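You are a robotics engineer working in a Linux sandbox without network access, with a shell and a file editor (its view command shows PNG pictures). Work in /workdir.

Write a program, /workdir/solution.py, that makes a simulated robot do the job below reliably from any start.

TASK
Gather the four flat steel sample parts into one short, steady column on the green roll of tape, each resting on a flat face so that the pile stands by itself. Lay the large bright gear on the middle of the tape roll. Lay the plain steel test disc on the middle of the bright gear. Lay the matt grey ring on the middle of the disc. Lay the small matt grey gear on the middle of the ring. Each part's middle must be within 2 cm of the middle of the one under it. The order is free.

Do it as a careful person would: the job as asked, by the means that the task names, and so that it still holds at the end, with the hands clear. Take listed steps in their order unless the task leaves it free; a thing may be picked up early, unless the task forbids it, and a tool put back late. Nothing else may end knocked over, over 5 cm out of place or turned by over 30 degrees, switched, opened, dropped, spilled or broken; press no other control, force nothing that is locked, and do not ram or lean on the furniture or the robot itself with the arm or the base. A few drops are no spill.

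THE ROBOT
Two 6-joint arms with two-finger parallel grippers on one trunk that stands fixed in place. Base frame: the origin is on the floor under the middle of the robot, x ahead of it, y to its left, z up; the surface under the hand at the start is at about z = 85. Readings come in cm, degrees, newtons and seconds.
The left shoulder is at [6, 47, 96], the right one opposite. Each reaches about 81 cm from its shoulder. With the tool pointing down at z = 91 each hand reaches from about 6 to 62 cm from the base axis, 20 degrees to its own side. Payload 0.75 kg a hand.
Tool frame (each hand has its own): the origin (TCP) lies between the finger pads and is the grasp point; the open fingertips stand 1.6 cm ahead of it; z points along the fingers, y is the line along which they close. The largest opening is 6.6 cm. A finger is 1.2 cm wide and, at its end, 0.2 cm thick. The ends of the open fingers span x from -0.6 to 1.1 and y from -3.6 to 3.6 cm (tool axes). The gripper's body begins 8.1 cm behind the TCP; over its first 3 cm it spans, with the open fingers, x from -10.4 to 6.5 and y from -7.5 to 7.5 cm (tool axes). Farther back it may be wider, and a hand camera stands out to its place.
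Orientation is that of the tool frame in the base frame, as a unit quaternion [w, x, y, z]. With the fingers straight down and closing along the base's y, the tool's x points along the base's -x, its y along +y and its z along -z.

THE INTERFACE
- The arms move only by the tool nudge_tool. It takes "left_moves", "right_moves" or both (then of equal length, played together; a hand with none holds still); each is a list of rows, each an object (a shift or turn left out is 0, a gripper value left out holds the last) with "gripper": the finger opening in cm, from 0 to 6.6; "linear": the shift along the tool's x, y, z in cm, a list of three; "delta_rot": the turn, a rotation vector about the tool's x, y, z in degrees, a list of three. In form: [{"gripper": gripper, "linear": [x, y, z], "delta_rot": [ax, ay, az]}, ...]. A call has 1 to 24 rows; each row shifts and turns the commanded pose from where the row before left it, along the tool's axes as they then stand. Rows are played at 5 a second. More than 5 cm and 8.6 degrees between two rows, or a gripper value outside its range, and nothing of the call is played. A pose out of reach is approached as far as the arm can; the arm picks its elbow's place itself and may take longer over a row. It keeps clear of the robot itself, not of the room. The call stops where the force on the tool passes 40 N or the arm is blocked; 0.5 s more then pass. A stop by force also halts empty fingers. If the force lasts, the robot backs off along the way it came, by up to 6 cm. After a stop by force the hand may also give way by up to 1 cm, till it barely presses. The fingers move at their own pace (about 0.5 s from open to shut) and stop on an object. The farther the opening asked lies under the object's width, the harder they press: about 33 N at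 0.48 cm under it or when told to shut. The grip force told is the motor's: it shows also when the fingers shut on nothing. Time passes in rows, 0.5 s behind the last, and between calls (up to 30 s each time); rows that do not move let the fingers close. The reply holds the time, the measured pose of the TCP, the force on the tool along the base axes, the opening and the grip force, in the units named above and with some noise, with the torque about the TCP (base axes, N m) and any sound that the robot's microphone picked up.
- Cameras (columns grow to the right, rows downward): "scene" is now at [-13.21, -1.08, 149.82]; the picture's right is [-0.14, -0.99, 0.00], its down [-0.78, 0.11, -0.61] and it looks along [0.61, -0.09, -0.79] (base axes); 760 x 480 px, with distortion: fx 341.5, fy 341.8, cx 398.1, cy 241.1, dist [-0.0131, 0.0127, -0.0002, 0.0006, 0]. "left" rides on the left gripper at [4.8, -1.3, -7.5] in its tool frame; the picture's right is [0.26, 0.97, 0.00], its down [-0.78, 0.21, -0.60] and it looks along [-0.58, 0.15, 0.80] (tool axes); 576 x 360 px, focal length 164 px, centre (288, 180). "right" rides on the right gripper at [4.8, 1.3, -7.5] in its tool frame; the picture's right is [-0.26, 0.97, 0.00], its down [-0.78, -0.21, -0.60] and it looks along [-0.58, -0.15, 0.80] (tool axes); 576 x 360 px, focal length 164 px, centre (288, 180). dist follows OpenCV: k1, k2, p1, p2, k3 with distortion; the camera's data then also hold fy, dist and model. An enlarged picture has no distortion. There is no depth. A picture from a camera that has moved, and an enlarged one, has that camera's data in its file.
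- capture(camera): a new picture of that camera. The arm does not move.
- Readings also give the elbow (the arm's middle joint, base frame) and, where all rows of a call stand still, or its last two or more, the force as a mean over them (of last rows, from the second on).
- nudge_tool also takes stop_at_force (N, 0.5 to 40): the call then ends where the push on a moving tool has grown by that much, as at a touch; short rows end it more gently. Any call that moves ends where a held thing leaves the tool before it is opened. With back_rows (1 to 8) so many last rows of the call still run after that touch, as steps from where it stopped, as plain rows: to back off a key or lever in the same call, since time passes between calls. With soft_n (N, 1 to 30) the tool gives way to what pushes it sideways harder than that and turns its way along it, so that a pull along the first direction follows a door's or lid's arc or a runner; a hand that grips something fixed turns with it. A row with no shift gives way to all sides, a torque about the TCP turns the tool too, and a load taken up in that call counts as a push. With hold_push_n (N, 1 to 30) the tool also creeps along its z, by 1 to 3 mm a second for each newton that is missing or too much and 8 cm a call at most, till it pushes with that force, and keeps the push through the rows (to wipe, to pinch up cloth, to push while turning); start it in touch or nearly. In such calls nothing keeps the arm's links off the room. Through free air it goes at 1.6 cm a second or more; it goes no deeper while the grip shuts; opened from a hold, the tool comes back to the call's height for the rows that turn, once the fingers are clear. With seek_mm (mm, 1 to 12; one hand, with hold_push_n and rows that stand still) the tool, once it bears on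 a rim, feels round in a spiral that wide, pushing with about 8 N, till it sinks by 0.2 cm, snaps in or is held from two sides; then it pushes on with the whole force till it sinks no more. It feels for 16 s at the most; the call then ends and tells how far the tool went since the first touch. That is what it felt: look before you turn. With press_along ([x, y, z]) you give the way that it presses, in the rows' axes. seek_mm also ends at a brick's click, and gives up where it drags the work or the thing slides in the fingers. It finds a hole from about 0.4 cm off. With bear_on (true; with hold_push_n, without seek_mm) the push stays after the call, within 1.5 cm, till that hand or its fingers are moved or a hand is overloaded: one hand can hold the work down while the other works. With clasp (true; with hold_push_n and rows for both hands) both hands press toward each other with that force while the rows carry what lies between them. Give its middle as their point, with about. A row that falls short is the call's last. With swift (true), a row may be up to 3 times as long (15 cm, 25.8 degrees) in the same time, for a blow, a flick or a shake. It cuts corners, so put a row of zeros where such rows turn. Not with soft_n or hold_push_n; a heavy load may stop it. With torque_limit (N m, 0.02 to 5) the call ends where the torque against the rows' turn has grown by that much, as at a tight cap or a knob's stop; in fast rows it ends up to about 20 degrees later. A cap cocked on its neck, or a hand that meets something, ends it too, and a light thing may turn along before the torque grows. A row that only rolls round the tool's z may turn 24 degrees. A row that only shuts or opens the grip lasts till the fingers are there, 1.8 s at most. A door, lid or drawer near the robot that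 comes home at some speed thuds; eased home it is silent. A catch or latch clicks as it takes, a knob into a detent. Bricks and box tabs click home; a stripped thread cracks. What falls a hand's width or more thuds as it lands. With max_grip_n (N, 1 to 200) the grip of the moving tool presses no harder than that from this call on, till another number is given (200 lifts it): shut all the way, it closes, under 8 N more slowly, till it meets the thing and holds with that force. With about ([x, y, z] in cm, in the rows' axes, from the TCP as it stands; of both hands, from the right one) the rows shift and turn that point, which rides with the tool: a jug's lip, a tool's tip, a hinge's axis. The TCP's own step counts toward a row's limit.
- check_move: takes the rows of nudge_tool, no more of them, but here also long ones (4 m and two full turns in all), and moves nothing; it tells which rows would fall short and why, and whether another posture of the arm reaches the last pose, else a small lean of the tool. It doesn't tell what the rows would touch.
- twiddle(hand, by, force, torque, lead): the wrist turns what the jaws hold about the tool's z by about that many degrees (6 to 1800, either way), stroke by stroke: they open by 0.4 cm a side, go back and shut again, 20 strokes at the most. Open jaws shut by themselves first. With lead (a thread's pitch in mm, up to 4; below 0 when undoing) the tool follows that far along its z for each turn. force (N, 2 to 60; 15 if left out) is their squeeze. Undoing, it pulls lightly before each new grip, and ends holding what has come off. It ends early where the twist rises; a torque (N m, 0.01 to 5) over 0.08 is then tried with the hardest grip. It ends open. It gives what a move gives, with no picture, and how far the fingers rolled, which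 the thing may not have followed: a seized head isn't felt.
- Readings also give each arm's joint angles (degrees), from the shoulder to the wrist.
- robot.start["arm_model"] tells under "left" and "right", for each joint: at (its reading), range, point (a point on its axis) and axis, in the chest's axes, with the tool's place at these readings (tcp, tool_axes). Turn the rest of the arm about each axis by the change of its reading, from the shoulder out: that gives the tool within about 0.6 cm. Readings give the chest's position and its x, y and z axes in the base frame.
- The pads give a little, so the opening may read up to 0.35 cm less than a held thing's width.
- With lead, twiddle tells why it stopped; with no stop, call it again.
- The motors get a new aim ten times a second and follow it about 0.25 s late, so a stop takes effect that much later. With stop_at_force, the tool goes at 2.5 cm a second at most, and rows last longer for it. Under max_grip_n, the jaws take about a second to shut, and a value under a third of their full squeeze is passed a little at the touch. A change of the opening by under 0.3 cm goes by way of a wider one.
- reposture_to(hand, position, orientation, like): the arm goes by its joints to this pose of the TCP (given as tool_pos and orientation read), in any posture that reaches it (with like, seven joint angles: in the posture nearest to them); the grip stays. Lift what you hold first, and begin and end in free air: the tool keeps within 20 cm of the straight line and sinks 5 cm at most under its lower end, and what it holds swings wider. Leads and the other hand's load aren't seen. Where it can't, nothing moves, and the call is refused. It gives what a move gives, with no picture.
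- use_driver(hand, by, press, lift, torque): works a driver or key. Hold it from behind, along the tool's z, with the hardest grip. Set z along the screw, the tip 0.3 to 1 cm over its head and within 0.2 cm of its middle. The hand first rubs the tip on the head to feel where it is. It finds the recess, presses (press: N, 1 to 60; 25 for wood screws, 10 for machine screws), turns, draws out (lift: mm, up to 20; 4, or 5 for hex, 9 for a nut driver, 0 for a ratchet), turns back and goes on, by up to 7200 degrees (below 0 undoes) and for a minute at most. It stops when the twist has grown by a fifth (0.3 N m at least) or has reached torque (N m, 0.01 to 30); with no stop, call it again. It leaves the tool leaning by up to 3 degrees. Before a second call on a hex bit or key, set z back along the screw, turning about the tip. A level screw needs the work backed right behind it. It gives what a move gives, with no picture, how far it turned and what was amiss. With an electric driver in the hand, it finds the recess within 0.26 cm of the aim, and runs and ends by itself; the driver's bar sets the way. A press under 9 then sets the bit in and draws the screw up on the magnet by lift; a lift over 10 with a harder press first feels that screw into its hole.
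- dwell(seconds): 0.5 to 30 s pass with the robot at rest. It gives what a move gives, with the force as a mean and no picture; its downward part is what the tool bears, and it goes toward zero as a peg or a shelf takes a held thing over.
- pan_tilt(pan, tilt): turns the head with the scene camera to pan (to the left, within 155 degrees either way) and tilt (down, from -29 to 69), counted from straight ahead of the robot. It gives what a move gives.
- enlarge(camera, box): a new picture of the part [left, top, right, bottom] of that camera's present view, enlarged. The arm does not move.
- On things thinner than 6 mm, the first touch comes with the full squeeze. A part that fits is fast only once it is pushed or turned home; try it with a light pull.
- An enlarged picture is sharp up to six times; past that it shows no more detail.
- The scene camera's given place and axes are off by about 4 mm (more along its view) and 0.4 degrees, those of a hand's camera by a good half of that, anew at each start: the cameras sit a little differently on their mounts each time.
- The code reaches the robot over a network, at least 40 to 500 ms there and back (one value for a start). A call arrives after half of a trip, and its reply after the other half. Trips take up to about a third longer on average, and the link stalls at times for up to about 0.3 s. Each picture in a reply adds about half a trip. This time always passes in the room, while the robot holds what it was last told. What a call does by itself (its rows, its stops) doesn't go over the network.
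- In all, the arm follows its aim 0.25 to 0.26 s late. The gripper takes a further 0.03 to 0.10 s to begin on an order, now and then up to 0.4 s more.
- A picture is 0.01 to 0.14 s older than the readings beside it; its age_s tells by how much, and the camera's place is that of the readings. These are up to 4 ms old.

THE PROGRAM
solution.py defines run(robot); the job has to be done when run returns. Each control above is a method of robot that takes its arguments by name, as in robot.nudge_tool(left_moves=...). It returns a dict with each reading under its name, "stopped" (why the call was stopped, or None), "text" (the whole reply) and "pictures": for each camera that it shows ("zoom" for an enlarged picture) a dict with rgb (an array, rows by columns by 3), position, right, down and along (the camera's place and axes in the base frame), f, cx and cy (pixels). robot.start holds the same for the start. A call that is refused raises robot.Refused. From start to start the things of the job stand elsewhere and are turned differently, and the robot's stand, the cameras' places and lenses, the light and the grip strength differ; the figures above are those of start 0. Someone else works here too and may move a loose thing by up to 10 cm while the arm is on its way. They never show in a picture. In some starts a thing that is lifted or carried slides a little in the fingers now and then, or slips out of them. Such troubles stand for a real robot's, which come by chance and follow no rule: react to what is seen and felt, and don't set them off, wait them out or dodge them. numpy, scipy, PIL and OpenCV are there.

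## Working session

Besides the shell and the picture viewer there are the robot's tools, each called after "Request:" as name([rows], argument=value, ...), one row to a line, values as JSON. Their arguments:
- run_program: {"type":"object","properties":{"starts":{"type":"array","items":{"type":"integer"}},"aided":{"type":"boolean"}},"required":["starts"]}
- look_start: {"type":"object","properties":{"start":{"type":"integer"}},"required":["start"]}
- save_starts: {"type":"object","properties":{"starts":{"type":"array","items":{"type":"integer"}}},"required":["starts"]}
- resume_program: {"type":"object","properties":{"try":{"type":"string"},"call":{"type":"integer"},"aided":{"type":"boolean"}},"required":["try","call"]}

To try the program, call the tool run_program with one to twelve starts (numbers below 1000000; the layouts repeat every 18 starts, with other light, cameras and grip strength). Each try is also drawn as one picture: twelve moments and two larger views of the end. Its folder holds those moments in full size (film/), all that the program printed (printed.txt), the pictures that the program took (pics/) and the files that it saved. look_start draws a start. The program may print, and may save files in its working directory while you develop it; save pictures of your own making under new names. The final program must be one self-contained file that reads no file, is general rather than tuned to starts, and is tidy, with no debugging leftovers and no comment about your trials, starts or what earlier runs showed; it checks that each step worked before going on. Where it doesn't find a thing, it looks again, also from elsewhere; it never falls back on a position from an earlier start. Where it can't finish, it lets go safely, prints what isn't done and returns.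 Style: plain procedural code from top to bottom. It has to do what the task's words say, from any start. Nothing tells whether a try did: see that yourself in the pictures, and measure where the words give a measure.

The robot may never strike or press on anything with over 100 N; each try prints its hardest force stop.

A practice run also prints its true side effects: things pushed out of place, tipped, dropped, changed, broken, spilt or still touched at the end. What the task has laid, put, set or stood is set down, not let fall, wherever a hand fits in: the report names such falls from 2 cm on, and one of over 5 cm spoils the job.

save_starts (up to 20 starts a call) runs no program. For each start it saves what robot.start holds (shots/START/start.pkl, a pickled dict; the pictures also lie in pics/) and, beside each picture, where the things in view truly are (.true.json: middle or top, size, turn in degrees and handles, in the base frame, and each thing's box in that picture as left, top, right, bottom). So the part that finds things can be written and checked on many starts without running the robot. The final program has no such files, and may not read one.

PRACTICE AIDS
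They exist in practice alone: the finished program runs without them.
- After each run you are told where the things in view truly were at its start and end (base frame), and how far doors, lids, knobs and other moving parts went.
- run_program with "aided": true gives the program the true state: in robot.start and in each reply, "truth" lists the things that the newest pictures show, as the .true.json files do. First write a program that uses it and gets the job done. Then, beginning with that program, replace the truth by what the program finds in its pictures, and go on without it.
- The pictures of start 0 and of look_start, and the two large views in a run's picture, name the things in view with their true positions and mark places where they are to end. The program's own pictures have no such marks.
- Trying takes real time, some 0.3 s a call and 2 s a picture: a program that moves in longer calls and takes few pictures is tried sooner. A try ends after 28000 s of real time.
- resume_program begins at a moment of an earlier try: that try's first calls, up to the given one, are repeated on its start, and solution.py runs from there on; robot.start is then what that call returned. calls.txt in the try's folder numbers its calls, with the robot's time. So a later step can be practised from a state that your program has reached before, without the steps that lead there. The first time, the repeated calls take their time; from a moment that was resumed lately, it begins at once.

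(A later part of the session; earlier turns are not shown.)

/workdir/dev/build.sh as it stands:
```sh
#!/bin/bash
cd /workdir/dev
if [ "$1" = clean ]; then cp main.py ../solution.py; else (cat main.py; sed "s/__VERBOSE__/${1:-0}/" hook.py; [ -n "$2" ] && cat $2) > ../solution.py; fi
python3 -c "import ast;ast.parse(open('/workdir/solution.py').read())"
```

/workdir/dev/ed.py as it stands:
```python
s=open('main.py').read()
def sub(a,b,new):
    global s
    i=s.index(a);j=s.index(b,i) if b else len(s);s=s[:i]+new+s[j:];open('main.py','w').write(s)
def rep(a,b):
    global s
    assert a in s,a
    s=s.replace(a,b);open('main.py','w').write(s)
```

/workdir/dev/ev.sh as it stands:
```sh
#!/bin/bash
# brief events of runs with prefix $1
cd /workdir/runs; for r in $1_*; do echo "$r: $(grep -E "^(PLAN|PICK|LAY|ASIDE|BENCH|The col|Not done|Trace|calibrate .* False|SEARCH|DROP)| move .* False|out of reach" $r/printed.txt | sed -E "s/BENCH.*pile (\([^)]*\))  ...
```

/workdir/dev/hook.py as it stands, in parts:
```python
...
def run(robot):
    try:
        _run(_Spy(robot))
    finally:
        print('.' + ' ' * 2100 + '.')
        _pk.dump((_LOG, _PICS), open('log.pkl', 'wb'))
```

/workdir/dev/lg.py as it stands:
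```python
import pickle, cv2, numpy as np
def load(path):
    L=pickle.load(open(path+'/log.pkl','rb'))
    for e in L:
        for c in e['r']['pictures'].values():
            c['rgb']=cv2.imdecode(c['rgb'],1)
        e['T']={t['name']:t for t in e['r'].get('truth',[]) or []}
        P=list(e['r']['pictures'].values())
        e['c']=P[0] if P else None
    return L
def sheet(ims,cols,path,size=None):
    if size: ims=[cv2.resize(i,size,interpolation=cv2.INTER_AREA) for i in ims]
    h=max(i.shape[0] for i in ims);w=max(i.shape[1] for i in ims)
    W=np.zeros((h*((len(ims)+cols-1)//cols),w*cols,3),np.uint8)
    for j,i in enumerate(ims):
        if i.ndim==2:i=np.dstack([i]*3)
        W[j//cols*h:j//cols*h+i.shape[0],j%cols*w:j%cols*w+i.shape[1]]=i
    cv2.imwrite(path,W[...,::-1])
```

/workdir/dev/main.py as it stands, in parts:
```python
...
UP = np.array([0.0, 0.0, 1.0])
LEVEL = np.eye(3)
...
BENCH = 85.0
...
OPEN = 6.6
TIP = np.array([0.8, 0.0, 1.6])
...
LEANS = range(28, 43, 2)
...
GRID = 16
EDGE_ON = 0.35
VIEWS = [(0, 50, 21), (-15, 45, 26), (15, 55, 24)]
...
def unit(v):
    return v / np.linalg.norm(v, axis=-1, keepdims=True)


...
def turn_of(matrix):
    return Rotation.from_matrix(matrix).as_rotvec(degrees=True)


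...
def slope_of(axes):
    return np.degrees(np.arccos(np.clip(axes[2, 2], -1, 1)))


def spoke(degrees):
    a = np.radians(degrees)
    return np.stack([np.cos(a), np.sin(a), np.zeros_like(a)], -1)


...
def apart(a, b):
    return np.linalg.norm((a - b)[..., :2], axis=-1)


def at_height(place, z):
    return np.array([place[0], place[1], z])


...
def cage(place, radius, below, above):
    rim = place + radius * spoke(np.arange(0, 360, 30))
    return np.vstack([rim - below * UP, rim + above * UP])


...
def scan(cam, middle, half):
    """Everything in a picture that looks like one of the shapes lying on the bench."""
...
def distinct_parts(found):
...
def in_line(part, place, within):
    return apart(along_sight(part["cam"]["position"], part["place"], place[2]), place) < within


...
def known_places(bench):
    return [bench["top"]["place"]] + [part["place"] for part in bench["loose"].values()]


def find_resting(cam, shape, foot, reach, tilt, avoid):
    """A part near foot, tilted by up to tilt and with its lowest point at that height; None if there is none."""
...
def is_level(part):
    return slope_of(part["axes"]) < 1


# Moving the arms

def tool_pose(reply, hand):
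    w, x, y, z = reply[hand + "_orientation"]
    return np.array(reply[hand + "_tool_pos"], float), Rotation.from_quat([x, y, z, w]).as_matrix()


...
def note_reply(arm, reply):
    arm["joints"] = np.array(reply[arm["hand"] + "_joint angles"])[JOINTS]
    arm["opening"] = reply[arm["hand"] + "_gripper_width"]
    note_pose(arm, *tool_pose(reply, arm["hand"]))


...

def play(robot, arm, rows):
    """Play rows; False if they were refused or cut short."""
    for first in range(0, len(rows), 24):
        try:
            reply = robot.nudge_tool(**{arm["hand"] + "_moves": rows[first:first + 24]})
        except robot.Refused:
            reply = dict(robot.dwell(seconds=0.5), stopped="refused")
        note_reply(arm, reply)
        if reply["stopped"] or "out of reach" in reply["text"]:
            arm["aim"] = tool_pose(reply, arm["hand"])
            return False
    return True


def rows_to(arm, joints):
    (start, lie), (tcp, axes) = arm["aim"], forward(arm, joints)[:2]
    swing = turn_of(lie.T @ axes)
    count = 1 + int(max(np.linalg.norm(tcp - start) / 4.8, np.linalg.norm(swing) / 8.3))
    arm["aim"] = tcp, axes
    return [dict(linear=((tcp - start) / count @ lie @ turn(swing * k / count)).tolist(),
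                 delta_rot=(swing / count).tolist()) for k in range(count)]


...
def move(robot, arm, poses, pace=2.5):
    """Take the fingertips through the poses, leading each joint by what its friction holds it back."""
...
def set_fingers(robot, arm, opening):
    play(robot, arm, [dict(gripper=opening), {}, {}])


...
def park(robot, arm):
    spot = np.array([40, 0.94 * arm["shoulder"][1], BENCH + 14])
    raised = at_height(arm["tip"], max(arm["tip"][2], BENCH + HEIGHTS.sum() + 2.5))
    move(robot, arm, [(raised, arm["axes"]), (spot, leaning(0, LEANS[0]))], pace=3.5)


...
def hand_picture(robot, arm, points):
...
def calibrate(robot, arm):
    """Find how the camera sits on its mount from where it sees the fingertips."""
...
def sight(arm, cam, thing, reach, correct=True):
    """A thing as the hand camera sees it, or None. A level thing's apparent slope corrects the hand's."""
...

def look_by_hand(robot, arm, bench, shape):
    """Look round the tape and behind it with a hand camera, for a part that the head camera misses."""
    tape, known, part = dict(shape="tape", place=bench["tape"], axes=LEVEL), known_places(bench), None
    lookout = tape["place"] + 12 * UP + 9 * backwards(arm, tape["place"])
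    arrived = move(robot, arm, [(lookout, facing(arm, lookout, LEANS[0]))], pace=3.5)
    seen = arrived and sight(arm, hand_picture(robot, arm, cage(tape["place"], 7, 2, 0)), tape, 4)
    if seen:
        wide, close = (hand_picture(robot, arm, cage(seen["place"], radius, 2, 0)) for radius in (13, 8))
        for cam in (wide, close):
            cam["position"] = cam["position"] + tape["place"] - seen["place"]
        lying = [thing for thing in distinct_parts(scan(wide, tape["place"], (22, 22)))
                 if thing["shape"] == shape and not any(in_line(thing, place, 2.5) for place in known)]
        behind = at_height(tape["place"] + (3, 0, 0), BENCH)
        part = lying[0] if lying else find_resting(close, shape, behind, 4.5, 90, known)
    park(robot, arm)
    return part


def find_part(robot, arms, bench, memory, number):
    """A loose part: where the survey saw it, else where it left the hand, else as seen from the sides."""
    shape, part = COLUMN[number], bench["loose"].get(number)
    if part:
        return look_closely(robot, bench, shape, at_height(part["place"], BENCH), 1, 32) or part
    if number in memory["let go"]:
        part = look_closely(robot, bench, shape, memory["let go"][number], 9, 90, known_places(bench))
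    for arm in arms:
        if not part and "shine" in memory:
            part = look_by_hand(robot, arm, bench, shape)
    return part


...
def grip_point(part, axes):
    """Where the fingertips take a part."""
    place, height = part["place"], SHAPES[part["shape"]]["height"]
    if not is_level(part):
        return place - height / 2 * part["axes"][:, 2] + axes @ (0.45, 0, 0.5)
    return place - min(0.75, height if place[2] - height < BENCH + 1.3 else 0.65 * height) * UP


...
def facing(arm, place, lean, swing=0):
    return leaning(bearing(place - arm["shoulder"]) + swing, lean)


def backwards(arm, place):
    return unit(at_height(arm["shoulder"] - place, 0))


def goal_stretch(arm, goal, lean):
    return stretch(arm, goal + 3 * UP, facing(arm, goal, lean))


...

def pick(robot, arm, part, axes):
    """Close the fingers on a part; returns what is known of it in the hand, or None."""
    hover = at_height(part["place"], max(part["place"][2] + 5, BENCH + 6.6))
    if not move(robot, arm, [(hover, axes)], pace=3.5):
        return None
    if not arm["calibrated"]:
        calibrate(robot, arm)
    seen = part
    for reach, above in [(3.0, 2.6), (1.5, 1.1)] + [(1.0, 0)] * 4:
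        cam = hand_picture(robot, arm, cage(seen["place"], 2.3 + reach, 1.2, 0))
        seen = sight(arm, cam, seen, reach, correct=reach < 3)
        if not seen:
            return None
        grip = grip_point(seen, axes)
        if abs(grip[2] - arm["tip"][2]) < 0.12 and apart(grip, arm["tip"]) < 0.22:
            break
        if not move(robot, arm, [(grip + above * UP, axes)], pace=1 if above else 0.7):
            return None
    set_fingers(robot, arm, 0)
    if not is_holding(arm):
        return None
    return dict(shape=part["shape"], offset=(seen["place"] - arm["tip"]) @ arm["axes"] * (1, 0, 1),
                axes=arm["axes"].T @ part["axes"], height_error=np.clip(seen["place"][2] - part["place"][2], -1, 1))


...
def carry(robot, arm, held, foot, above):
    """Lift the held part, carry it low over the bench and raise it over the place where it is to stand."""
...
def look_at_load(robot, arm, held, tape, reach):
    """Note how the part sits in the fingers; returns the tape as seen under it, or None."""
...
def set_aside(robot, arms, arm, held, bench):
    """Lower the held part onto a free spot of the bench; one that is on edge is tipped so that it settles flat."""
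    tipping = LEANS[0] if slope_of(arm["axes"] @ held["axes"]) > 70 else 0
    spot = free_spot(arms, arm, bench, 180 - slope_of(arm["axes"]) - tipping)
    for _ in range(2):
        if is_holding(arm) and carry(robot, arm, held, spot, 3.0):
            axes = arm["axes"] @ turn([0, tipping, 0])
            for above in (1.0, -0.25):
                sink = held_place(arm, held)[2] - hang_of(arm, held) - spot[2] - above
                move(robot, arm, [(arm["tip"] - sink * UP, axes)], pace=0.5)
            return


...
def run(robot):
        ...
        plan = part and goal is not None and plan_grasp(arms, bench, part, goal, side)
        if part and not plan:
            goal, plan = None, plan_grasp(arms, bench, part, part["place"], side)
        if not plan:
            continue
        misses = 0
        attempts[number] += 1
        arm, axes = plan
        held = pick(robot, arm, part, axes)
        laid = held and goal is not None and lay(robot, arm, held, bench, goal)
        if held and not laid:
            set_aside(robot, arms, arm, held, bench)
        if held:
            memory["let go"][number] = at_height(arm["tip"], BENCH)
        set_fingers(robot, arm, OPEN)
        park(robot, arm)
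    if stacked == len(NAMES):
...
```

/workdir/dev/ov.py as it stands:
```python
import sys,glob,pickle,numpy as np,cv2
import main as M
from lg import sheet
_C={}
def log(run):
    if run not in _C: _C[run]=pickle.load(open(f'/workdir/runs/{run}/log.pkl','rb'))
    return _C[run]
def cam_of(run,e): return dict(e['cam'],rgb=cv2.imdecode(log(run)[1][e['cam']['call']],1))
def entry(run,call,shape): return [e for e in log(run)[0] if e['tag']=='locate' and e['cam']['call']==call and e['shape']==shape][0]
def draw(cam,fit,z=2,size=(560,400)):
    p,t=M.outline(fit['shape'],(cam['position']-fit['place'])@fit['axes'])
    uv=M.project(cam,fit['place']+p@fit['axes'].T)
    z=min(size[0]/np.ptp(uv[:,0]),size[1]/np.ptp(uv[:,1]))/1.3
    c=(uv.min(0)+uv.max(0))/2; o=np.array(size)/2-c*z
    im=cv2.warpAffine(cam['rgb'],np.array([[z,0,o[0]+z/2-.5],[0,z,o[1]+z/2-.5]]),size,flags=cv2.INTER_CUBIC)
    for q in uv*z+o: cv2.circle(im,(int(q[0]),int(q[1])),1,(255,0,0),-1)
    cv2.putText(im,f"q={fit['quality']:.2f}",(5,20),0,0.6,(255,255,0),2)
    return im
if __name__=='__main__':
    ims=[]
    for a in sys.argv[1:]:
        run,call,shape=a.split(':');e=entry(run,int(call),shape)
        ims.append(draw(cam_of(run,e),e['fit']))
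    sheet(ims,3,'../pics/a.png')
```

```bash
cd /workdir/dev; grep -E "fit gear" ../runs/019_start1001/printed.txt | grep -v "86.89\|86.  \]" | cut -c1-120 | head -12; python3 ov.py 019_start1001:23:gear 019_start1001:25:gear 019_start1001:11:gear
```

```text
  #23 fit gear s=0.74 q=0.52 at [49.25 -2.21 86.15] d=[ 0.57  0.84 -0.96] tilt=[ 36.56 -13.15] 
  #25 fit gear s=0.40 q=0.48 at [49.69 -2.61 86.28] d=[ 0.44 -0.4   0.12] tilt=[ 34.8  -11.81] 
  #36 fit gear s=0.70 q=0.52 at [49.25 -2.22 86.16] d=[ 0.57  0.82 -0.96] tilt=[ 36.62 -12.82] 
  #38 fit gear s=0.42 q=0.48 at [49.67 -2.42 86.43] d=[ 0.42 -0.2   0.27] tilt=[ 32.1  -11.21] 
  #49 fit gear s=0.63 q=0.49 at [48.89 -2.22 86.53] d=[ 0.21  0.82 -0.59] tilt=[ 36.68 -13.29] 
  #51 fit gear s=0.48 q=0.49 at [49.17 -2.25 86.77] d=[ 0.28 -0.03  0.24] tilt=[ 30.98 -11.36] 
  #53 fit gear s=0.40 q=0.46 at [49.34 -2.33 86.78] d=[ 0.17 -0.08  0.01] tilt=[ 28.38 -10.25] 
  #64 fit gear s=0.64 q=0.51 at [49.12 -2.32 86.22] d=[ 0.43  0.72 -0.89] tilt=[ 36.63 -13.51] 
  #66 fit gear s=0.43 q=0.49 at [49.64 -2.38 86.33] d=[ 0.53 -0.05  0.11] tilt=[ 34.41 -10.78] 
  #68 fit gear s=0.43 q=0.49 at [49.73 -2.54 86.56] d=[ 0.08 -0.16  0.22] tilt=[ 29.71 -10.86] 
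  #70 fit gear s=0.39 q=0.45 at [50.04 -2.74 86.68] d=[ 0.31 -0.2   0.12] tilt=[ 23.28 -11.14] 
  #81 fit gear s=0.65 q=0.50 at [49.2  -2.21 86.16] d=[ 0.52  0.83 -0.95] tilt=[ 36.65 -12.85] 
```

View /workdir/pics/a.png

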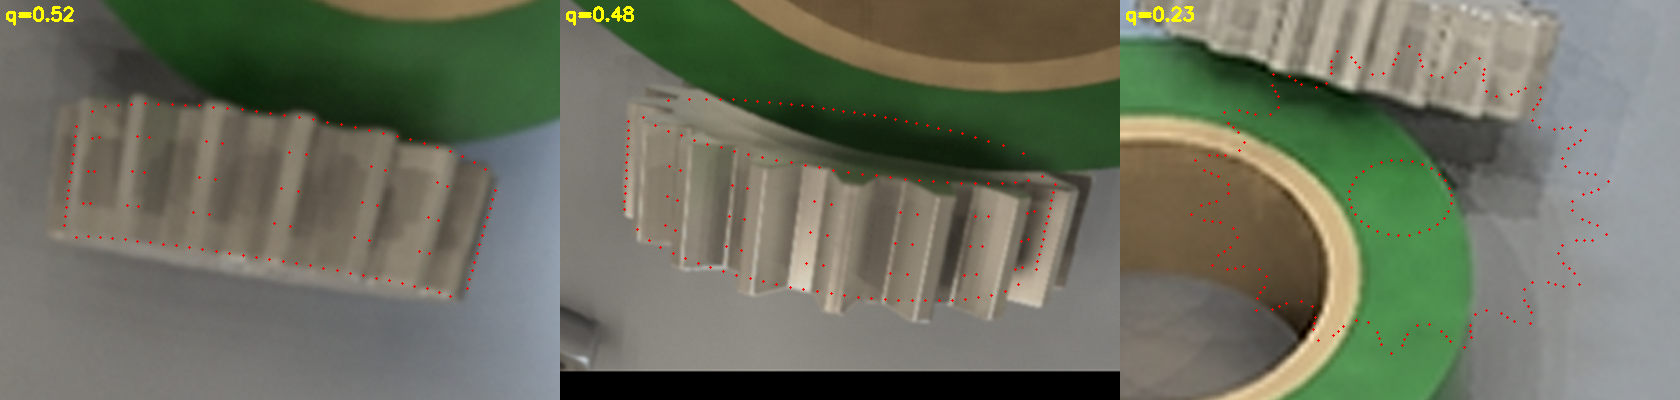

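```bash
cd /workdir/dev; cat > e4.py <<'EOF'
from ed import *
rep('EDGE_ON = 0.35','EDGE_ON = 0.25')
sub('def play(','def rows_to', '''def play(robot, arm, rows):
    """Play rows; False if they were refused or cut short, or if the hand is not where they should have taken it."""
    for first in range(0, len(rows), 24):
        try:
            reply = robot.nudge_tool(**{arm["hand"] + "_moves": rows[first:first + 24]})
            stopped = reply["stopped"] or "out of reach" in reply["text"]
        except robot.Refused:
            reply, stopped = robot.dwell(seconds=0.5), True
        if stopped:
            break
    note_reply(arm, reply)
    (tcp, axes), (goal, lie) = tool_pose(reply, arm["hand"]), arm["aim"]
    if stopped or np.linalg.norm(tcp - goal) > 4 or np.linalg.norm(turn_of(lie.T @ axes)) > 10:
        arm["aim"] = tcp, axes
        return False
    return True


''')
sub('def look_by_hand(','def find_part', '''def shows_face(arm, part, tip, axes):
    """Whether the hand camera, with the fingertips there, sees enough of a part's face to judge its distance."""
    eye = tip + axes @ (arm["mount"][0] - TIP)
    return is_level(part) or abs(unit(eye - part["place"]) @ part["axes"][:, 2]) > 0.4


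def view_tape(robot, arm, bench, axes, distance):
    """Point the fingers at the pile from that far away; returns the tape as the hand camera sees it, or None."""
    if not move(robot, arm, [(bench["top"]["place"] - distance * axes[:, 2], axes)], pace=3.5):
        return None
    cam = hand_picture(robot, arm, cage(bench["tape"], 7, 2, 0))
    return sight(arm, cam, dict(shape="tape", place=bench["tape"], axes=LEVEL), 4)


def look_by_hand(robot, arm, bench, shape):
    """Look round the tape and behind it with a hand camera, for a part that the head camera misses."""
    tape, known, part = bench["tape"], known_places(bench), None
    seen = view_tape(robot, arm, bench, facing(arm, tape, LEANS[0]), 13)
    if seen:
        wide, close = (hand_picture(robot, arm, cage(seen["place"], radius, 2, 0)) for radius in (13, 8))
        for cam in (wide, close):
            cam["position"] = cam["position"] + tape - seen["place"]
        lying = [thing for thing in distinct_parts(scan(wide, tape, (22, 22)))
                 if thing["shape"] == shape and not any(in_line(thing, place, 2.5) for place in known)]
        part = lying[0] if lying else find_resting(close, shape, at_height(tape + (3, 0, 0), BENCH), 4.5, 90, known)
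    park(robot, arm)
    return part


''')
sub('def pick(','        grip = grip_point(seen, axes)', '''def pick(robot, arm, bench, part, axes):
    """Close the fingers on a part; returns what is known of it in the hand, or None."""
    seen = None
    if apart(part["place"], bench["tape"]) < 7 and not shows_face(arm, part, part["place"], axes):
        landmark = view_tape(robot, arm, bench, axes, 5)
        seen = landmark and dict(part, place=part["place"] + landmark["place"] - bench["tape"])
    hover = at_height(part["place"], max(part["place"][2] + 5, BENCH + 6.6))
    if not move(robot, arm, [(hover, axes)], pace=3.5):
        return None
    if not arm["calibrated"]:
        calibrate(robot, arm)
    for reach, above in [(3.0, 2.6), (1.5, 1.1)] + [(1.0, 0)] * 4:
        if not seen or shows_face(arm, seen, arm["tip"], axes):
            seen = seen or part
            cam = hand_picture(robot, arm, cage(seen["place"], 2.3 + reach, 1.2, 0))
            seen = sight(arm, cam, seen, reach, correct=reach < 3)
        if not seen:
            return None
''')
rep('held = pick(robot, arm, part, axes)','held = pick(robot, arm, bench, part, axes)')
EOF
python3 e4.py; ./build.sh 0 seed.py
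```

```text
(no output)
```

Request:
resume_program(try="016_start1001", call=23, aided=true)

```text
start 1001: the program ran to its end; ended at 399 s after 187 calls; force stops 0; side effects: none; picture: runs/021_start1001/film.png
truly, at the start (base frame, cm): bright gear middle [49.1, -8.8, 85.5], turned 121.0 degrees; insulating tape middle [45.0, -1.0, 85.9], turned -90.0 degrees; test disc middle [28.6, 0.9, 85.2], turned 123.0 degrees; matt ring middle [35.1, 4.7, 85.6], turned 2.0 degrees; matt gear middle [44.1, 7.4, 85.5], turned 84.0 degrees; nut middle [55.0, -11.0, 85.4], turned -90.0 degrees; finished parts tray middle [56.3, 16.0, 86.1], turned -90.0 degrees; test disc tray middle [58.5, -36.0, 85.9], turned -90.0 degrees
truly, at the end (base frame, cm): bright gear middle [44.9, -0.8, 87.4], turned 90.0 degrees; insulating tape middle [44.6, -0.6, 85.9], turned -90.0 degrees; test disc middle [45.0, -0.7, 88.1], turned 107.0 degrees; matt ring middle [45.0, -0.9, 89.0], turned -11.0 degrees; matt gear middle [45.1, -0.8, 90.1], turned 60.0 degrees; raw parts tray middle [56.5, 45.0, 86.1], turned -90.0 degrees; test disc tray middle [58.5, -36.0, 85.9], turned -90.0 degrees; reject tray middle [58.0, -60.0, 86.5], turned -90.0 degrees; nail brush middle [55.0, 67.0, 86.7], turned -10.0 degrees; finished parts tray middle [56.3, 16.0, 86.1], turned -90.0 degrees; rubber stamp middle [58.0, -75.0, 88.9], turned -82.0 degrees; zero count button middle [78.4, -43.5, 92.5], slid to -0.0 (shut 0.0, open 0.4); cell lamp switch middle [78.2, -50.5, 92.7], turned to 90.0 degrees (shut 0.0, open 90.0); nut middle [55.0, -11.0, 85.4], turned -90.0 degrees; stop button middle [78.4, -36.5, 92.5], slid to -0.0 (shut 0.0, open 0.4); reset button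 middle [78.4, -57.5, 92.5], slid to -0.0 (shut 0.0, open 0.4)
truly, parts that move: zero count button slides from 0 (shut) to 4 (open) mm: -0 at the start, -0 to -0 on the way, -0 at the end; cell lamp switch turns from 0 (shut) to 90 (open) degrees: 90 at the start, 90 to 90 on the way, 90 at the end; stop button slides from 0 (shut) to 4 (open) mm: -0 at the start, -0 to -0 on the way, -0 at the end; reset button slides from 0 (shut) to 4 (open) mm: -0 at the start, -0 to -0 on the way, -0 at the end; start button slides from 0 (shut) to 4 (open) mm: -0 at the start, -0 to -0 on the way, -0 at the end; top tool cabinet drawer slides from 0 (shut) to 375 (open) mm: 0 at the start, 0 to 0 on the way, 0 at the end; pressure knob turns from 0 (shut) to 320 (open) degrees: 240 at the start, 240 to 240 on the way, 240 at the end
=6.55 g=0.1 F=[0.7, -2.8, 1.2] []
  #179 move left True to [40.   44.16 99.  ] err [ 0.05 -0.13 -0.19] rot [ 0.  -0.6 -0.4] elbow 124 w=6.55
BENCH #185 tape [44.82 -0.93 86.9 ] pile (1, 2, 3, 4) m=1.49 top [ 0.51 -0.18  3.7 ] edge 25.5 [] 
      TRUE it[44.6, -0.6, 85.9]/0 bg[44.9, -0.8, 87.4]/0 td[45.0, -0.7, 88.1]/0 mr[45.0, -0.9, 89.0]/0 mg[45.1, -0.8, 90.1]/0
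The column stands on the tape.
.                                                                                                                                                                                                                                                                                                                                                                                                                                                                                                                                                                                                                                                                                                                                                                                                                                                                                                                                                                                                                                                                                                                                                                                                                                                                                                                                                                                                                                                                                                                                                                                                                                                                                                                                                                                                                                                                                                                                                                                                                                                                                                                                                                                    .
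```

Request:
resume_program(try="012_start24", call=108, aided=true)

```text
start 24: the program ran to its end; ended at 331 s after 100 calls; force stops 0; side effects: none; picture: runs/022_start24/film.png
truly, at the start (base frame, cm): bright gear middle [40.6, -31.4, 85.5], turned -102.0 degrees; insulating tape middle [45.0, -6.0, 85.9], turned -90.0 degrees; test disc middle [35.2, -21.6, 85.2], turned -68.0 degrees; matt ring middle [46.1, 1.8, 85.6], turned 63.0 degrees; matt gear middle [34.6, -1.8, 85.5], turned 148.0 degrees; finished parts tray middle [56.3, 11.0, 86.1], turned -90.0 degrees; test disc tray middle [58.5, -41.0, 85.9], turned -90.0 degrees; nut middle [55.0, -16.0, 85.4], turned -90.0 degrees; start button middle [78.4, -34.5, 92.5], slid to -0.0 (shut 0.0, open 0.4); reject tray middle [58.0, -65.0, 86.5], turned -90.0 degrees; stop button middle [78.4, -41.5, 92.5], slid to -0.0 (shut 0.0, open 0.4); zero count button middle [78.4, -48.5, 92.5], slid to -0.0 (shut 0.0, open 0.4); raw parts tray middle [56.5, 40.0, 86.1], turned -90.0 degrees
truly, at the end (base frame, cm): bright gear middle [45.0, -6.3, 87.4], turned -70.0 degrees; insulating tape middle [45.0, -6.0, 85.9], turned -90.0 degrees; test disc middle [45.1, -6.2, 88.1], turned -62.0 degrees; matt ring middle [45.1, -6.4, 89.0], turned -163.0 degrees; matt gear middle [45.3, -6.3, 90.1], turned 140.0 degrees; raw parts tray middle [56.5, 40.0, 86.1], turned -90.0 degrees; test disc tray middle [58.5, -41.0, 85.9], turned -90.0 degrees; nail brush middle [55.0, 62.0, 86.7], turned -10.0 degrees; reject tray middle [58.0, -65.0, 86.5], turned -90.0 degrees; nut middle [55.0, -16.0, 85.4], turned -90.0 degrees; pressure knob middle [55.5, 80.0, 99.3], turned to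 240.0 degrees (shut 0.0, open 320.0); stop button middle [78.4, -41.5, 92.5], slid to -0.0 (shut 0.0, open 0.4); zero count button middle [78.4, -48.5, 92.5], slid to -0.0 (shut 0.0, open 0.4); finished parts tray middle [56.3, 11.0, 86.1], turned -90.0 degrees; start button middle [78.4, -34.5, 92.5], slid to -0.0 (shut 0.0, open 0.4); cell lamp switch middle [78.2, -55.5, 92.7], turned to 90.0 degrees (shut 0.0, open 90.0)
truly, parts that move: start button slides from 0 (shut) to 4 (open) mm: -0 at the start, -0 to -0 on the way, -0 at the end; stop button slides from 0 (shut) to 4 (open) mm: -0 at the start, -0 to -0 on the way, -0 at the end; zero count button slides from 0 (shut) to 4 (open) mm: -0 at the start, -0 to -0 on the way, -0 at the end; cell lamp switch turns from 0 (shut) to 90 (open) degrees: 90 at the start, 90 to 90 on the way, 90 at the end; reset button slides from 0 (shut) to 4 (open) mm: -0 at the start, -0 to -0 on the way, -0 at the end; pressure knob turns from 0 (shut) to 320 (open) degrees: 240 at the start, 240 to 240 on the way, 240 at the end
 g=0.1 F=[-0.4, -0.1, 0.4] []
  #92 move right True to [ 40.   -44.18  99.  ] err [ 0.2  -0.12  0.28] rot [-0.1 -0.6  0.1] elbow 127 w=6.62
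BENCH #98 tape [44.64 -6.1  86.9 ] pile (1, 2, 3, 4) m=1.40 top [ 0.22 -0.23  3.7 ] edge 25.0 [] 
      TRUE it[45.0, -6.0, 85.9]/0 bg[45.0, -6.3, 87.4]/0 td[45.1, -6.2, 88.1]/0 mr[45.1, -6.4, 89.0]/180 mg[45.3, -6.3, 90.1]/0
The column stands on the tape.
.                                                                                                                                                                                                                                                                                                                                                                                                                                                                                                                                                                                                                                                                                                                                                                                                                                                                                                                                                                                                                                                                                                                                                                                                                                                                                                                                                                                                                                                                                                                                                                                                                                                                                                                                                                                                                                                                                                                                                                                                                                                                                                                                                                                    .
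```

```bash
cd /workdir/dev; ./ev.sh 021; ./ev.sh 022; sed -n 10,30p ../runs/021_start1001/printed.txt | cut -c1-170; echo; sed -n 10,36p ../runs/022_start24/printed.txt | cut -c1-170
```

```text
021_start1001: STOP   #3 t=49.6 right w=6.62 g=0.0 F=[12.0 0.9 -0.9] ["right hand out of reach approached as far as the  STOP | [] m=1.88 SEARCH close 9 [48.7 -3.0 87.1] 41 1.12 gear left swing 20 lean 42 room 0.37 PICK None | [] m=1.87 SEARCH close 9 [48.7 -3.0 87.1] 41 1.12 gear left swing 20 lean 42 room 0.37 PICK None | [] m=1.87 SEARCH close 9 [48.7 -3.0 87.1] 41 1.12 gear left swing 20 lean 42 room 0.37 pick ASIDE [42.3 32.5 85.9] | [] m=1.87 gear left swing -30 lean 28 room 4.81 pick laid | [1] m=1.70 disc right room 3.11 pick laid | [1 2] m=1.29 ring right room 2.12 pick laid | [1 2 3] m=1.56 gear left swing 10 lean 30 room 1.27 pick laid | [1 2 3 4] m=1.49 The column stands on the tape. 
022_start24: STOP STOP | [1 2] m=1.15 SEARCH close 9 [39.3 -9.7 87.1] 89 1.1 ring right swing -60 lean 28 room 1.04 pick ASIDE [30.4 -19.0 86.5] | [1 2] m=1.17 ring right room 12.27 pick laid | [1 2 3] m=1.42 gear right room 2.42 pick laid | [1 2 3 4] m=1.40 The column stands on the tape. 
SEARCH close 9 ([48.7, -3.0, 87.1], 41, 1.12)
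PLAN gear ('left', 'swing', 20, 'lean', 42, 'room', 0.37)
  #12 move left True to [41.92  0.72 90.62] err [-0.19 -0.34 -0.38] rot [ 0.4 -0.  -1. ] elbow 88 w=6.61
  #13 fit tape s=0.84 q=0.77 at [45.19  0.02 86.46] d=[ 0.35  0.95 -0.44] tilt=[ 0.88 -0.19] it[44.6, -0.6, 85.9]/0 bg[48.3, -2.6, 86.6]/42 td[28.6, 0.9, 85.2]/0 mr[35.1,
  #14 move left True to [48.72 -3.05 92.1 ] err [-0.06 -0.29 -0.03] rot [ 0.1 -0.3 -0.7] elbow 62 w=6.61
  #15 move left True to [48.82 -1.99 88.27] err [ 0.06 -0.26  0.16] rot [-0.  -0.4 -0.7] elbow 68 w=6.61
  #16 move left True to [48.82 -1.99 86.77] err [ 0.15 -0.17  0.43] rot [ 0.1 -0.3 -0.4] elbow 69 w=6.61
  #17 move left True to [48.82 -1.99 85.67] err [ 0.2  -0.02 -0.09] rot [ 0.1 -0.2 -0.6] elbow 70 w=6.61
  #18 fit gear s=0.38 q=0.42 at [49.38 -2.42 86.6 ] d=[ 0.25 -0.31 -0.12] tilt=[ 30.76 -11.92] 
PICK None
  #19 t=88.9 left w=6.61 g=0.1 F=[-1.7, 3.0, -0.5] []
  #20 move left True to [40.   44.16 99.  ] err [ 0.13 -0.26 -0.52] rot [ 0.1  0.5 -0.4] elbow 124 w=6.61
BENCH #26 tape [44.84 -0.93 86.9 ] pile () m=1.87 top [0. 0. 0.] edge 25.5 [(4, [44.3, 7.1], 0.73, 63), (3, [35.2, 4.4], 0.89), (2, [28.7, 0.6], 0.93)] 
      TRUE it[44.6, -0.6, 85.9]/0 bg[48.3, -2.6, 86.6]/42 td[28.6, 0.9, 85.2]/0 mr[35.1, 4.7, 85.6]/0 mg[44.1, 7.4, 85.5]/0
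  #27 fit gear s=0.14 q=0.22 at [46.65 -3.41 86.  ] d=[-0.35  0.59  0.  ] tilt=[-0. -0.] 
  #27 fit gear s=0.60 q=0.52 at [48.93 -3.06 86.89] d=[1.93 0.94 0.  ] tilt=[ 35.  -14.5] 
SEARCH close 9 ([48.7, -3.0, 87.1], 41, 1.12)
PLAN gear ('left', 'swing', 20, 'lean', 42, 'room', 0.37)
  #28 move left True to [41.92  0.72 90.62] err [ 0.09  0.04 -0.29] rot [ 0.5 -0.3 -0.5] elbow 88 w=6.61
  #29 fit tape s=0.83 q=0.76 at [45.23 -0.02 86.51] d=[ 0.39  0.91 -0.39] tilt=[0.05 0.03] it[44.6, -0.6, 85.9]/0 bg[48.3, -2.6, 86.6]/42 td[28.6, 0.9, 85.2]/0 mr[35.1, 4
  #30 move left True to [48.72 -3.05 92.11] err [ 0.43 -0.01  0.41] rot [-0.1 -0.5 -0.3] elbow 61 w=6.61

PLAN ring ('right', 'swing', -60, 'lean', 28, 'room', 1.04)
  #12 move right True to [39.31 -9.69 92.12] err [-0.07  0.11 -0.17] rot [-0.2 -0.8  0.4] elbow 85 w=6.59
  #13 fit ring s=0.62 q=0.54 at [40.05 -9.12 87.26] d=[0.74 0.57 0.14] tilt=[ 53.32 -20.73] 
  #14 move right True to [39.34 -8.86 89.17] err [0.16 0.12 0.13] rot [ 0.1 -0.9  0.5] elbow 85 w=6.59
  #15 fit ring s=0.70 q=0.58 at [39.95 -8.97 87.23] d=[-0.1   0.14 -0.02] tilt=[ 53.37 -20.66] 
  #16 move right True to [39.23 -8.72 87.65] err [ 0.13 -0.25 -0.13] rot [-0.4 -0.7  0.2] elbow 87 w=6.59
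  #17 fit ring s=0.69 q=0.62 at [39.85 -8.87 87.21] d=[-0.11  0.1  -0.02] tilt=[ 53.42 -20.55] 
  #18 move right True to [39.13 -8.62 86.53] err [ 0.29 -0.05  0.04] rot [-0.4 -0.7  0.1] elbow 87 w=6.59
  #19 fit ring s=0.69 q=0.60 at [39.8  -8.82 87.23] d=[-0.05  0.05  0.02] tilt=[ 53.44 -20.51] 
  #20 move right True to [39.08 -8.57 86.55] err [0.25 0.15 0.3 ] rot [ 0.2 -1.1  0.2] elbow 87 w=6.59
  #21 fit ring s=0.66 q=0.60 at [39.84 -8.82 87.27] d=[ 0.04 -0.    0.04] tilt=[ 53.43 -20.51] 
  #22 move right True to [39.12 -8.57 86.59] err [0.19 0.02 0.19] rot [-0.2 -0.8  0.5] elbow 87 w=6.59
  #23 fit ring s=0.69 q=0.60 at [39.83 -8.81 87.27] d=[-0.    0.01 -0.  ] tilt=[ 53.43 -20.52] 
  #24 move right True to [39.12 -8.56 86.59] err [ 0.26 -0.02  0.13] rot [-0.1 -0.9  0. ] elbow 87 w=6.59
  #25 t=212.9 right w=3.9 g=33.2 F=[3.0, 7.2, -0.1] []
PICK (array([-0.71, -0.  , -0.25]), 0.15)
  #26 move right True to [ 29.68 -18.38  89.7 ] err [ 0.14 -0.25 -0.41] rot [-0.8 -0.4 -0.2] elbow 131 w=3.9
  #27 move right True to [ 29.82 -18.63  87.7 ] err [ 0.27 -0.18  0.11] rot [-0.3 -1.  -0.2] elbow 109 w=3.9
  #28 move right True to [ 30.09 -18.81  86.53] err [ 0.34 -0.18 -0.02] rot [-0.6 -0.8 -0.1] elbow 109 w=3.9
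ASIDE [30.4, -19.0, 86.5]
  #29 t=224.3 right w=6.58 g=0.1 F=[2.4, 4.9, 0.0] []
  #30 move right True to [ 40.   -44.18  99.  ] err [-0.07 -0.23  0.28] rot [-0.1 -0.7 -0. ] elbow 125 w=6.58
BENCH #36 tape [44.64 -6.1  86.9 ] pile (1, 2) m=1.17 top [ 0.07 -0.14  1.5 ] edge 25.0 [(4, [34.2, -1.9], 0.66, 70), (3, [31.1, -18.5], 0.92)] 
      TRUE it[45.0, -6.0, 85.9]/0 bg[45.0, -6.3, 87.4]/0 td[45.1, -6.2, 88.1]/0 mr[31.4, -18.3, 85.6]/180 mg[34.6, -1.8, 85.5]/0
  #37 fit ring s=0.90 q=0.63 at [ 31.11 -18.45  86.2 ] d=[ 0.    0.01 -0.  ] tilt=[-0.  0.] 
  #37 fit ring s=0.90 q=0.57 at [ 30.86 -18.34  86.57] d=[-0.25  0.11 -0.  ] tilt=[0.15 0.33] 
PLAN ring ('right', 'swing', 0, 'lean', 28, 'room', 12.27)
```

```bash
cd /workdir/dev; cat > e5.py <<'EOF'
from ed import *
rep('''    eye = tip + axes @ (arm["mount"][0] - TIP)
    return is_level(part) or abs(unit(eye - part["place"]) @ part["axes"][:, 2]) > 0.4
''','''    view = unit(tip + axes @ (arm["mount"][0] - TIP) - part["place"]) @ part["axes"][:, 2]
    return is_level(part) or (abs(view) if is_on_edge(part["axes"]) else view) > 0.4
''')
rep('''    return slope_of(part["axes"]) < 1
''','''    return slope_of(part["axes"]) < 1


def is_on_edge(axes):
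    return slope_of(axes) > 70
''')
rep('if slope_of(arm["axes"] @ held["axes"]) > 70 else 0','if is_on_edge(arm["axes"] @ held["axes"]) else 0')
EOF
python3 e5.py; cat > far.py <<'EOF'

# ---- development: leave parts leaning on the far side of the tape, or standing on edge ----
_lay = lay
_DROP = dict(rng=None, done=set())
def lay(robot, arm, held, bench, top):
    if _DROP['rng'] is None: _DROP['rng'] = np.random.default_rng(int(robot.start['pictures']['scene']['f'] * 1000))
    rng, n = _DROP['rng'], len(bench['pile']) + 1
    if n not in _DROP['done']:
        _DROP['done'].add(n)
        lean = 180 - slope_of(arm['axes'])
        for _ in range(30):
            az, d = rng.uniform(-70, 70), rng.uniform(4.35, 4.6) if n > 1 else rng.uniform(3.4, 4.5)
            spot = bench['tape'] + d * spoke(az)
            if goal_stretch(arm, spot + 4 * UP, lean) < 57.3: break
        else:
            return _lay(robot, arm, held, bench, top)
        print('DROP on rim', held['shape'], round(d, 1), round(az))
        if not carry(robot, arm, held, top + 1.5 * backwards(arm, top), 2.5): return False
        seen = look_at_load(robot, arm, held, dict(shape='tape', place=bench['tape'] + held['height_error'] * UP, axes=LEVEL), 3.0)
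        if seen: spot = seen['place'] + d * spoke(az)
        tip = at_height(spot - arm['axes'] @ held['offset'], arm['tip'][2])
        move(robot, arm, [(tip, arm['axes'])])
        move(robot, arm, [(at_height(tip, spot[2] + 0.7), arm['axes'])], pace=0.7)
        set_fingers(robot, arm, OPEN)
        return False
    return _lay(robot, arm, held, bench, top)
EOF
./build.sh 0 far.py; sed -i "s/' ' \* 2100/'\\\\n' * 2100/" hook.py; grep -n 2100 hook.py; ./build.sh 0 far.py
```

```text
65:        print('.' + '\n' * 2100 + '.')
```

Request:
run_program(starts=[60,62,64,66], aided=true)

```text
start 60: the program ran to its end; ended at 169 s after 95 calls; force stops 1, the hardest at 40 N; side effects: none; picture: runs/023_start60/film.png
truly, at the start (base frame, cm): bright gear middle [40.6, -31.4, 85.5], turned -102.0 degrees; insulating tape middle [45.0, -6.0, 85.9], turned -90.0 degrees; test disc middle [35.2, -21.6, 85.2], turned -68.0 degrees; matt ring middle [46.1, 1.8, 85.6], turned 63.0 degrees; matt gear middle [34.6, -1.8, 85.5], turned 148.0 degrees; finished parts tray middle [56.3, 11.0, 86.1], turned -90.0 degrees; nut middle [55.0, -16.0, 85.4], turned -90.0 degrees; test disc tray middle [58.5, -41.0, 85.9], turned -90.0 degrees
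truly, at the end (base frame, cm): bright gear middle [44.5, -5.2, 87.4], turned -117.0 degrees; insulating tape middle [44.6, -5.1, 85.9], turned -91.0 degrees; test disc middle [35.2, -21.6, 85.2], turned -68.0 degrees; matt ring middle [46.1, 1.8, 85.6], turned 63.0 degrees; matt gear middle [34.6, -1.8, 85.5], turned 148.0 degrees; nut middle [55.0, -16.0, 85.4], turned -90.0 degrees; finished parts tray middle [56.3, 11.0, 86.1], turned -90.0 degrees; test disc tray middle [58.5, -41.0, 85.9], turned -90.0 degrees; start button middle [78.4, -34.5, 92.5], slid to -0.0 (shut 0.0, open 0.4)
truly, parts that move: stop button slides from 0 (shut) to 4 (open) mm: -0 at the start, -0 to -0 on the way, -0 at the end; zero count button slides from 0 (shut) to 4 (open) mm: -0 at the start, -0 to -0 on the way, -0 at the end; start button slides from 0 (shut) to 4 (open) mm: -0 at the start, -0 to -0 on the way, -0 at the end; cell lamp switch turns from 0 (shut) to 90 (open) degrees: 90 at the start, 90 to 90 on the way, 90 at the end; reset button slides from 0 (shut) to 4 (open) mm: -0 at the start, -0 to -0 on the way, -0 at the end; time dial turns from 0 (shut) to 135 (open) degrees: 45 at the start, 45 to 45 on the way, 45 at the end; main switch turns from 0 (shut) to 90 (open) degrees: 90 at the start, 90 to 90 on the way, 90 at the end
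-5.1, 85.9]/0 bg[44.5, -5.2, 87.4]/0 td[35.2, -21.6, 85.2]/0 mr[46.1, 1.8, 85.6]/0 mg[34.6, -1.8, 85.5]/0
  #95 fit gear s=0.46 q=0.44 at [45.19 -5.01 87.9 ] d=[-0.1  -0.07  0.  ] tilt=[-0.  0.] 
  #95 fit gear s=0.44 q=0.51 at [44.7  -4.94 88.43] d=[-0.59 -0.01  0.  ] tilt=[-0.25 -0.11] 
SEARCH close 4 None
Not done; still to be laid on the column: bright gear, test disc, matt ring, matt gear
.

















































































































































































































































































































































































































































































































































































































































































































































































































































































































































































































































































































































































































































































































































































































































































































































































































































































































































































































































































































































































































































































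

































































































.

start 62: the program ran to its end; ended at 422 s after 239 calls; force stops 0; side effects: none; picture: runs/023_start62/film.png
truly, at the start (base frame, cm): bright gear middle [36.8, -30.2, 85.5], turned 179.0 degrees; insulating tape middle [45.0, -1.0, 85.9], turned -90.0 degrees; test disc middle [34.7, -2.7, 85.2], turned 3.0 degrees; matt ring middle [28.9, 6.0, 85.6], turned -93.0 degrees; matt gear middle [31.5, 16.1, 85.5], turned -179.0 degrees; nut middle [55.0, -11.0, 85.4], turned -90.0 degrees; finished parts tray middle [56.3, 16.0, 86.1], turned -90.0 degrees; test disc tray middle [58.5, -36.0, 85.9], turned -90.0 degrees
truly, at the end (base frame, cm): bright gear middle [44.4, -0.6, 87.4], turned 150.0 degrees; insulating tape middle [44.8, -0.8, 85.9], turned -90.0 degrees; test disc middle [49.6, -2.5, 85.2], turned -2.0 degrees; matt ring middle [28.9, 6.0, 85.6], turned -93.0 degrees; matt gear middle [31.5, 16.1, 85.5], turned -179.0 degrees; raw parts tray middle [56.5, 45.0, 86.1], turned -90.0 degrees; test disc tray middle [58.5, -36.0, 85.9], turned -90.0 degrees; reject tray middle [58.0, -60.0, 86.5], turned -90.0 degrees; nail brush middle [55.0, 67.0, 86.7], turned -10.0 degrees; finished parts tray middle [56.3, 16.0, 86.1], turned -90.0 degrees; rubber stamp middle [58.0, -75.0, 88.9], turned -82.0 degrees; zero count button middle [78.3, -43.5, 92.5], slid to -0.0 (shut 0.0, open 0.4); nut middle [55.0, -11.0, 85.4], turned -90.0 degrees; cell lamp switch middle [78.2, -50.5, 92.7], turned to 90.0 degrees (shut 0.0, open 90.0); stop button middle [78.3, -36.5, 92.5], slid to -0.0 (shut 0.0, open 0.4); reset button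 middle [78.3, -57.5, 92.5], slid to -0.0 (shut 0.0, open 0.4)
truly, parts that move: pressure knob turns from 0 (shut) to 320 (open) degrees: 240 at the start, 240 to 240 on the way, 240 at the end; zero count button slides from 0 (shut) to 4 (open) mm: -0 at the start, -0 to -0 on the way, -0 at the end; cell lamp switch turns from 0 (shut) to 90 (open) degrees: 90 at the start, 90 to 90 on the way, 90 at the end; stop button slides from 0 (shut) to 4 (open) mm: -0 at the start, -0 to -0 on the way, -0 at the end; start button slides from 0 (shut) to 4 (open) mm: -0 at the start, -0 to -0 on the way, -0 at the end; reset button slides from 0 (shut) to 4 (open) mm: -0 at the start, -0 to -0 on the way, -0 at the end; top tool cabinet drawer slides from 0 (shut) to 375 (open) mm: 0 at the start, 0 to 0 on the way, 0 at the end; amplitude dial turns from 0 (shut) to 90 (open) degrees: 90 at the start, 90 to 90 on the way, 90 at the end
 bg[44.4, -0.6, 87.4]/0 td[49.6, -2.5, 85.2]/0 mr[28.9, 6.0, 85.6]/0 mg[31.5, 16.1, 85.5]/0
  #239 fit disc s=0.47 q=0.42 at [48.53 -2.57 85.5 ] d=[-1.06  0.7  -0.  ] tilt=[ 0. -0.] 
  #239 fit disc s=0.65 q=0.49 at [53.45  3.96 86.48] d=[ 3.86  7.23 -0.  ] tilt=[-0.33 57.18] 
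SEARCH close 9 ([52.8, 3.9, 87.1], 86, 1.15)
Not done; still to be laid on the column: test disc, matt ring, matt gear
.



















































































































































































































































































































































































































































































































































































































































































































































































































































































































































































































































































































































































































































































































































































































































































































































































































































































































































































































































































































































































































































































































































































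.

start 64: the program ran to its end; ended at 964 s after 313 calls; force stops 0; side effects: none; picture: runs/023_start64/film.png
truly, at the start (base frame, cm): bright gear middle [42.5, -8.8, 85.5], turned -140.0 degrees; insulating tape middle [45.0, -1.0, 85.9], turned -90.0 degrees; test disc middle [30.4, -12.9, 85.2], turned 107.0 degrees; matt ring middle [33.7, 26.5, 85.6], turned 109.0 degrees; matt gear middle [42.3, 9.2, 85.5], turned -42.0 degrees; finished parts tray middle [56.3, 16.0, 86.1], turned -90.0 degrees; nut middle [55.0, -11.0, 85.4], turned -90.0 degrees; raw parts tray middle [56.5, 45.0, 86.1], turned -90.0 degrees
truly, at the end (base frame, cm): bright gear middle [49.6, -3.1, 86.9], turned -121.0 degrees; insulating tape middle [45.0, -1.0, 85.9], turned -90.0 degrees; test disc middle [30.4, -12.9, 85.2], turned 107.0 degrees; matt ring middle [33.7, 26.5, 85.6], turned 109.0 degrees; matt gear middle [42.3, 9.2, 85.5], turned -42.0 degrees; raw parts tray middle [56.5, 45.0, 86.1], turned -90.0 degrees; test disc tray middle [58.5, -36.0, 85.9], turned -90.0 degrees; reject tray middle [58.0, -60.0, 86.5], turned -90.0 degrees; nail brush middle [55.0, 67.0, 86.7], turned -10.0 degrees; finished parts tray middle [56.3, 16.0, 86.1], turned -90.0 degrees; rubber stamp middle [58.0, -75.0, 88.9], turned -82.0 degrees; zero count button middle [78.4, -43.5, 92.5], slid to -0.0 (shut 0.0, open 0.4); nut middle [55.0, -11.0, 85.4], turned -90.0 degrees; cell lamp switch middle [78.2, -50.5, 92.7], turned to 90.0 degrees (shut 0.0, open 90.0); stop button middle [78.4, -36.5, 92.5], slid to -0.0 (shut 0.0, open 0.4); reset button middle [78.4, -57.5, 92.5], slid to -0.0 (shut 0.0, open 0.4)
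truly, parts that move: pressure knob turns from 0 (shut) to 320 (open) degrees: 240 at the start, 240 to 240 on the way, 240 at the end; zero count button slides from 0 (shut) to 4 (open) mm: -0 at the start, -0 to -0 on the way, -0 at the end; cell lamp switch turns from 0 (shut) to 90 (open) degrees: 90 at the start, 90 to 90 on the way, 90 at the end; stop button slides from 0 (shut) to 4 (open) mm: -0 at the start, -0 to -0 on the way, -0 at the end; start button slides from 0 (shut) to 4 (open) mm: -0 at the start, -0 to -0 on the way, -0 at the end; reset button slides from 0 (shut) to 4 (open) mm: -0 at the start, -0 to -0 on the way, -0 at the end; top tool cabinet drawer slides from 0 (shut) to 375 (open) mm: 0 at the start, 0 to 0 on the way, 0 at the end; main switch turns from 0 (shut) to 90 (open) degrees: 90 at the start, 90 to 90 on the way, 90 at the end
 at [48.86 -2.04 86.  ] d=[ 0.63 -1.79  0.  ] tilt=[-0. -0.] 
  #312 fit gear s=0.43 q=0.58 at [50.37 -2.45 86.89] d=[ 2.13 -2.2  -0.  ] tilt=[ 50.19 -27.64] 
  #313 move right True to [ 40.  -44.2  99. ] err [ 0.19  0.08 -0.23] rot [ 0.3  0.1 -0.1] elbow 126 w=6.55
SEARCH hand ([50.2, -2.5, 87.1], 90, 1.01)
Not done; still to be laid on the column: bright gear, test disc, matt ring, matt gear
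.



















































































































































































































































































































































































































































































































































































































































































































































































































































































































































































































































































































































































































































































































































































































































































































































































































































































































































































































































































































































































































































































































































































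.

start 66: the program ran to its end; ended at 541 s after 331 calls; force stops 0; side effects: none; picture: runs/023_start66/film.png
truly, at the start (base frame, cm): bright gear middle [27.8, -5.2, 85.5], turned -57.0 degrees; insulating tape middle [45.0, -1.0, 85.9], turned -90.0 degrees; test disc middle [27.0, -16.8, 85.2], turned -147.0 degrees; matt ring middle [28.6, 23.5, 85.6], turned 45.0 degrees; matt gear middle [33.5, 5.1, 85.5], turned 13.0 degrees; finished parts tray middle [56.3, 16.0, 86.1], turned -90.0 degrees; nut middle [55.0, -11.0, 85.4], turned -90.0 degrees; raw parts tray middle [56.5, 45.0, 86.1], turned -90.0 degrees
truly, at the end (base frame, cm): bright gear middle [44.0, -0.4, 87.4], turned -33.0 degrees; insulating tape middle [44.2, -0.6, 85.9], turned -91.0 degrees; test disc middle [43.5, -0.1, 88.1], turned 174.0 degrees; matt ring middle [44.2, -0.6, 89.0], turned 78.0 degrees; matt gear middle [44.3, -0.5, 90.1], turned -57.0 degrees; raw parts tray middle [56.5, 45.0, 86.1], turned -90.0 degrees; test disc tray middle [58.5, -36.0, 85.9], turned -90.0 degrees; reject tray middle [58.0, -60.0, 86.5], turned -90.0 degrees; nail brush middle [55.0, 67.0, 86.7], turned -10.0 degrees; finished parts tray middle [56.3, 16.0, 86.1], turned -90.0 degrees; rubber stamp middle [58.0, -75.0, 88.9], turned -82.0 degrees; zero count button middle [78.4, -43.5, 92.5], slid to -0.0 (shut 0.0, open 0.4); cell lamp switch middle [78.2, -50.5, 92.7], turned to 90.0 degrees (shut 0.0, open 90.0); nut middle [55.0, -11.0, 85.4], turned -90.0 degrees; stop button middle [78.4, -36.5, 92.5], slid to -0.0 (shut 0.0, open 0.4); reset button middle [78.4, -57.5, 92.5], slid to -0.0 (shut 0.0, open 0.4)
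truly, parts that move: pressure knob turns from 0 (shut) to 320 (open) degrees: 240 at the start, 240 to 240 on the way, 240 at the end; zero count button slides from 0 (shut) to 4 (open) mm: -0 at the start, -0 to -0 on the way, -0 at the end; stop button slides from 0 (shut) to 4 (open) mm: -0 at the start, -0 to -0 on the way, -0 at the end; start button slides from 0 (shut) to 4 (open) mm: -0 at the start, -0 to -0 on the way, -0 at the end; top tool cabinet drawer slides from 0 (shut) to 375 (open) mm: 0 at the start, 0 to 0 on the way, 0 at the end; cell lamp switch turns from 0 (shut) to 90 (open) degrees: 90 at the start, 90 to 90 on the way, 90 at the end; reset button slides from 0 (shut) to 4 (open) mm: -0 at the start, -0 to -0 on the way, -0 at the end; amplitude dial turns from 0 (shut) to 90 (open) degrees: 90 at the start, 90 to 90 on the way, 90 at the end
=6.61 g=0.0 F=[3.7, 5.1, 0.4] []
  #325 move right True to [ 40.   -44.19  99.  ] err [ 0.04  0.06 -0.13] rot [1.7 0.1 0.2] elbow 124 w=6.61
BENCH #331 tape [43.36 -0.93 86.9 ] pile (1, 2, 3, 4) m=1.33 top [-0.01  0.16  3.7 ] edge 24.5 [] 
      TRUE it[44.2, -0.6, 85.9]/0 bg[44.0, -0.4, 87.4]/0 td[43.5, -0.1, 88.1]/0 mr[44.2, -0.6, 89.0]/0 mg[44.3, -0.5, 90.1]/0
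The column stands on the tape.
.



















































































































































































































































































































































































































































































































































































































































































































































































































































































































































































































































































































































































































































































































































































































































































































































































































































































































































































































































































































































































































































































































































































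.
```

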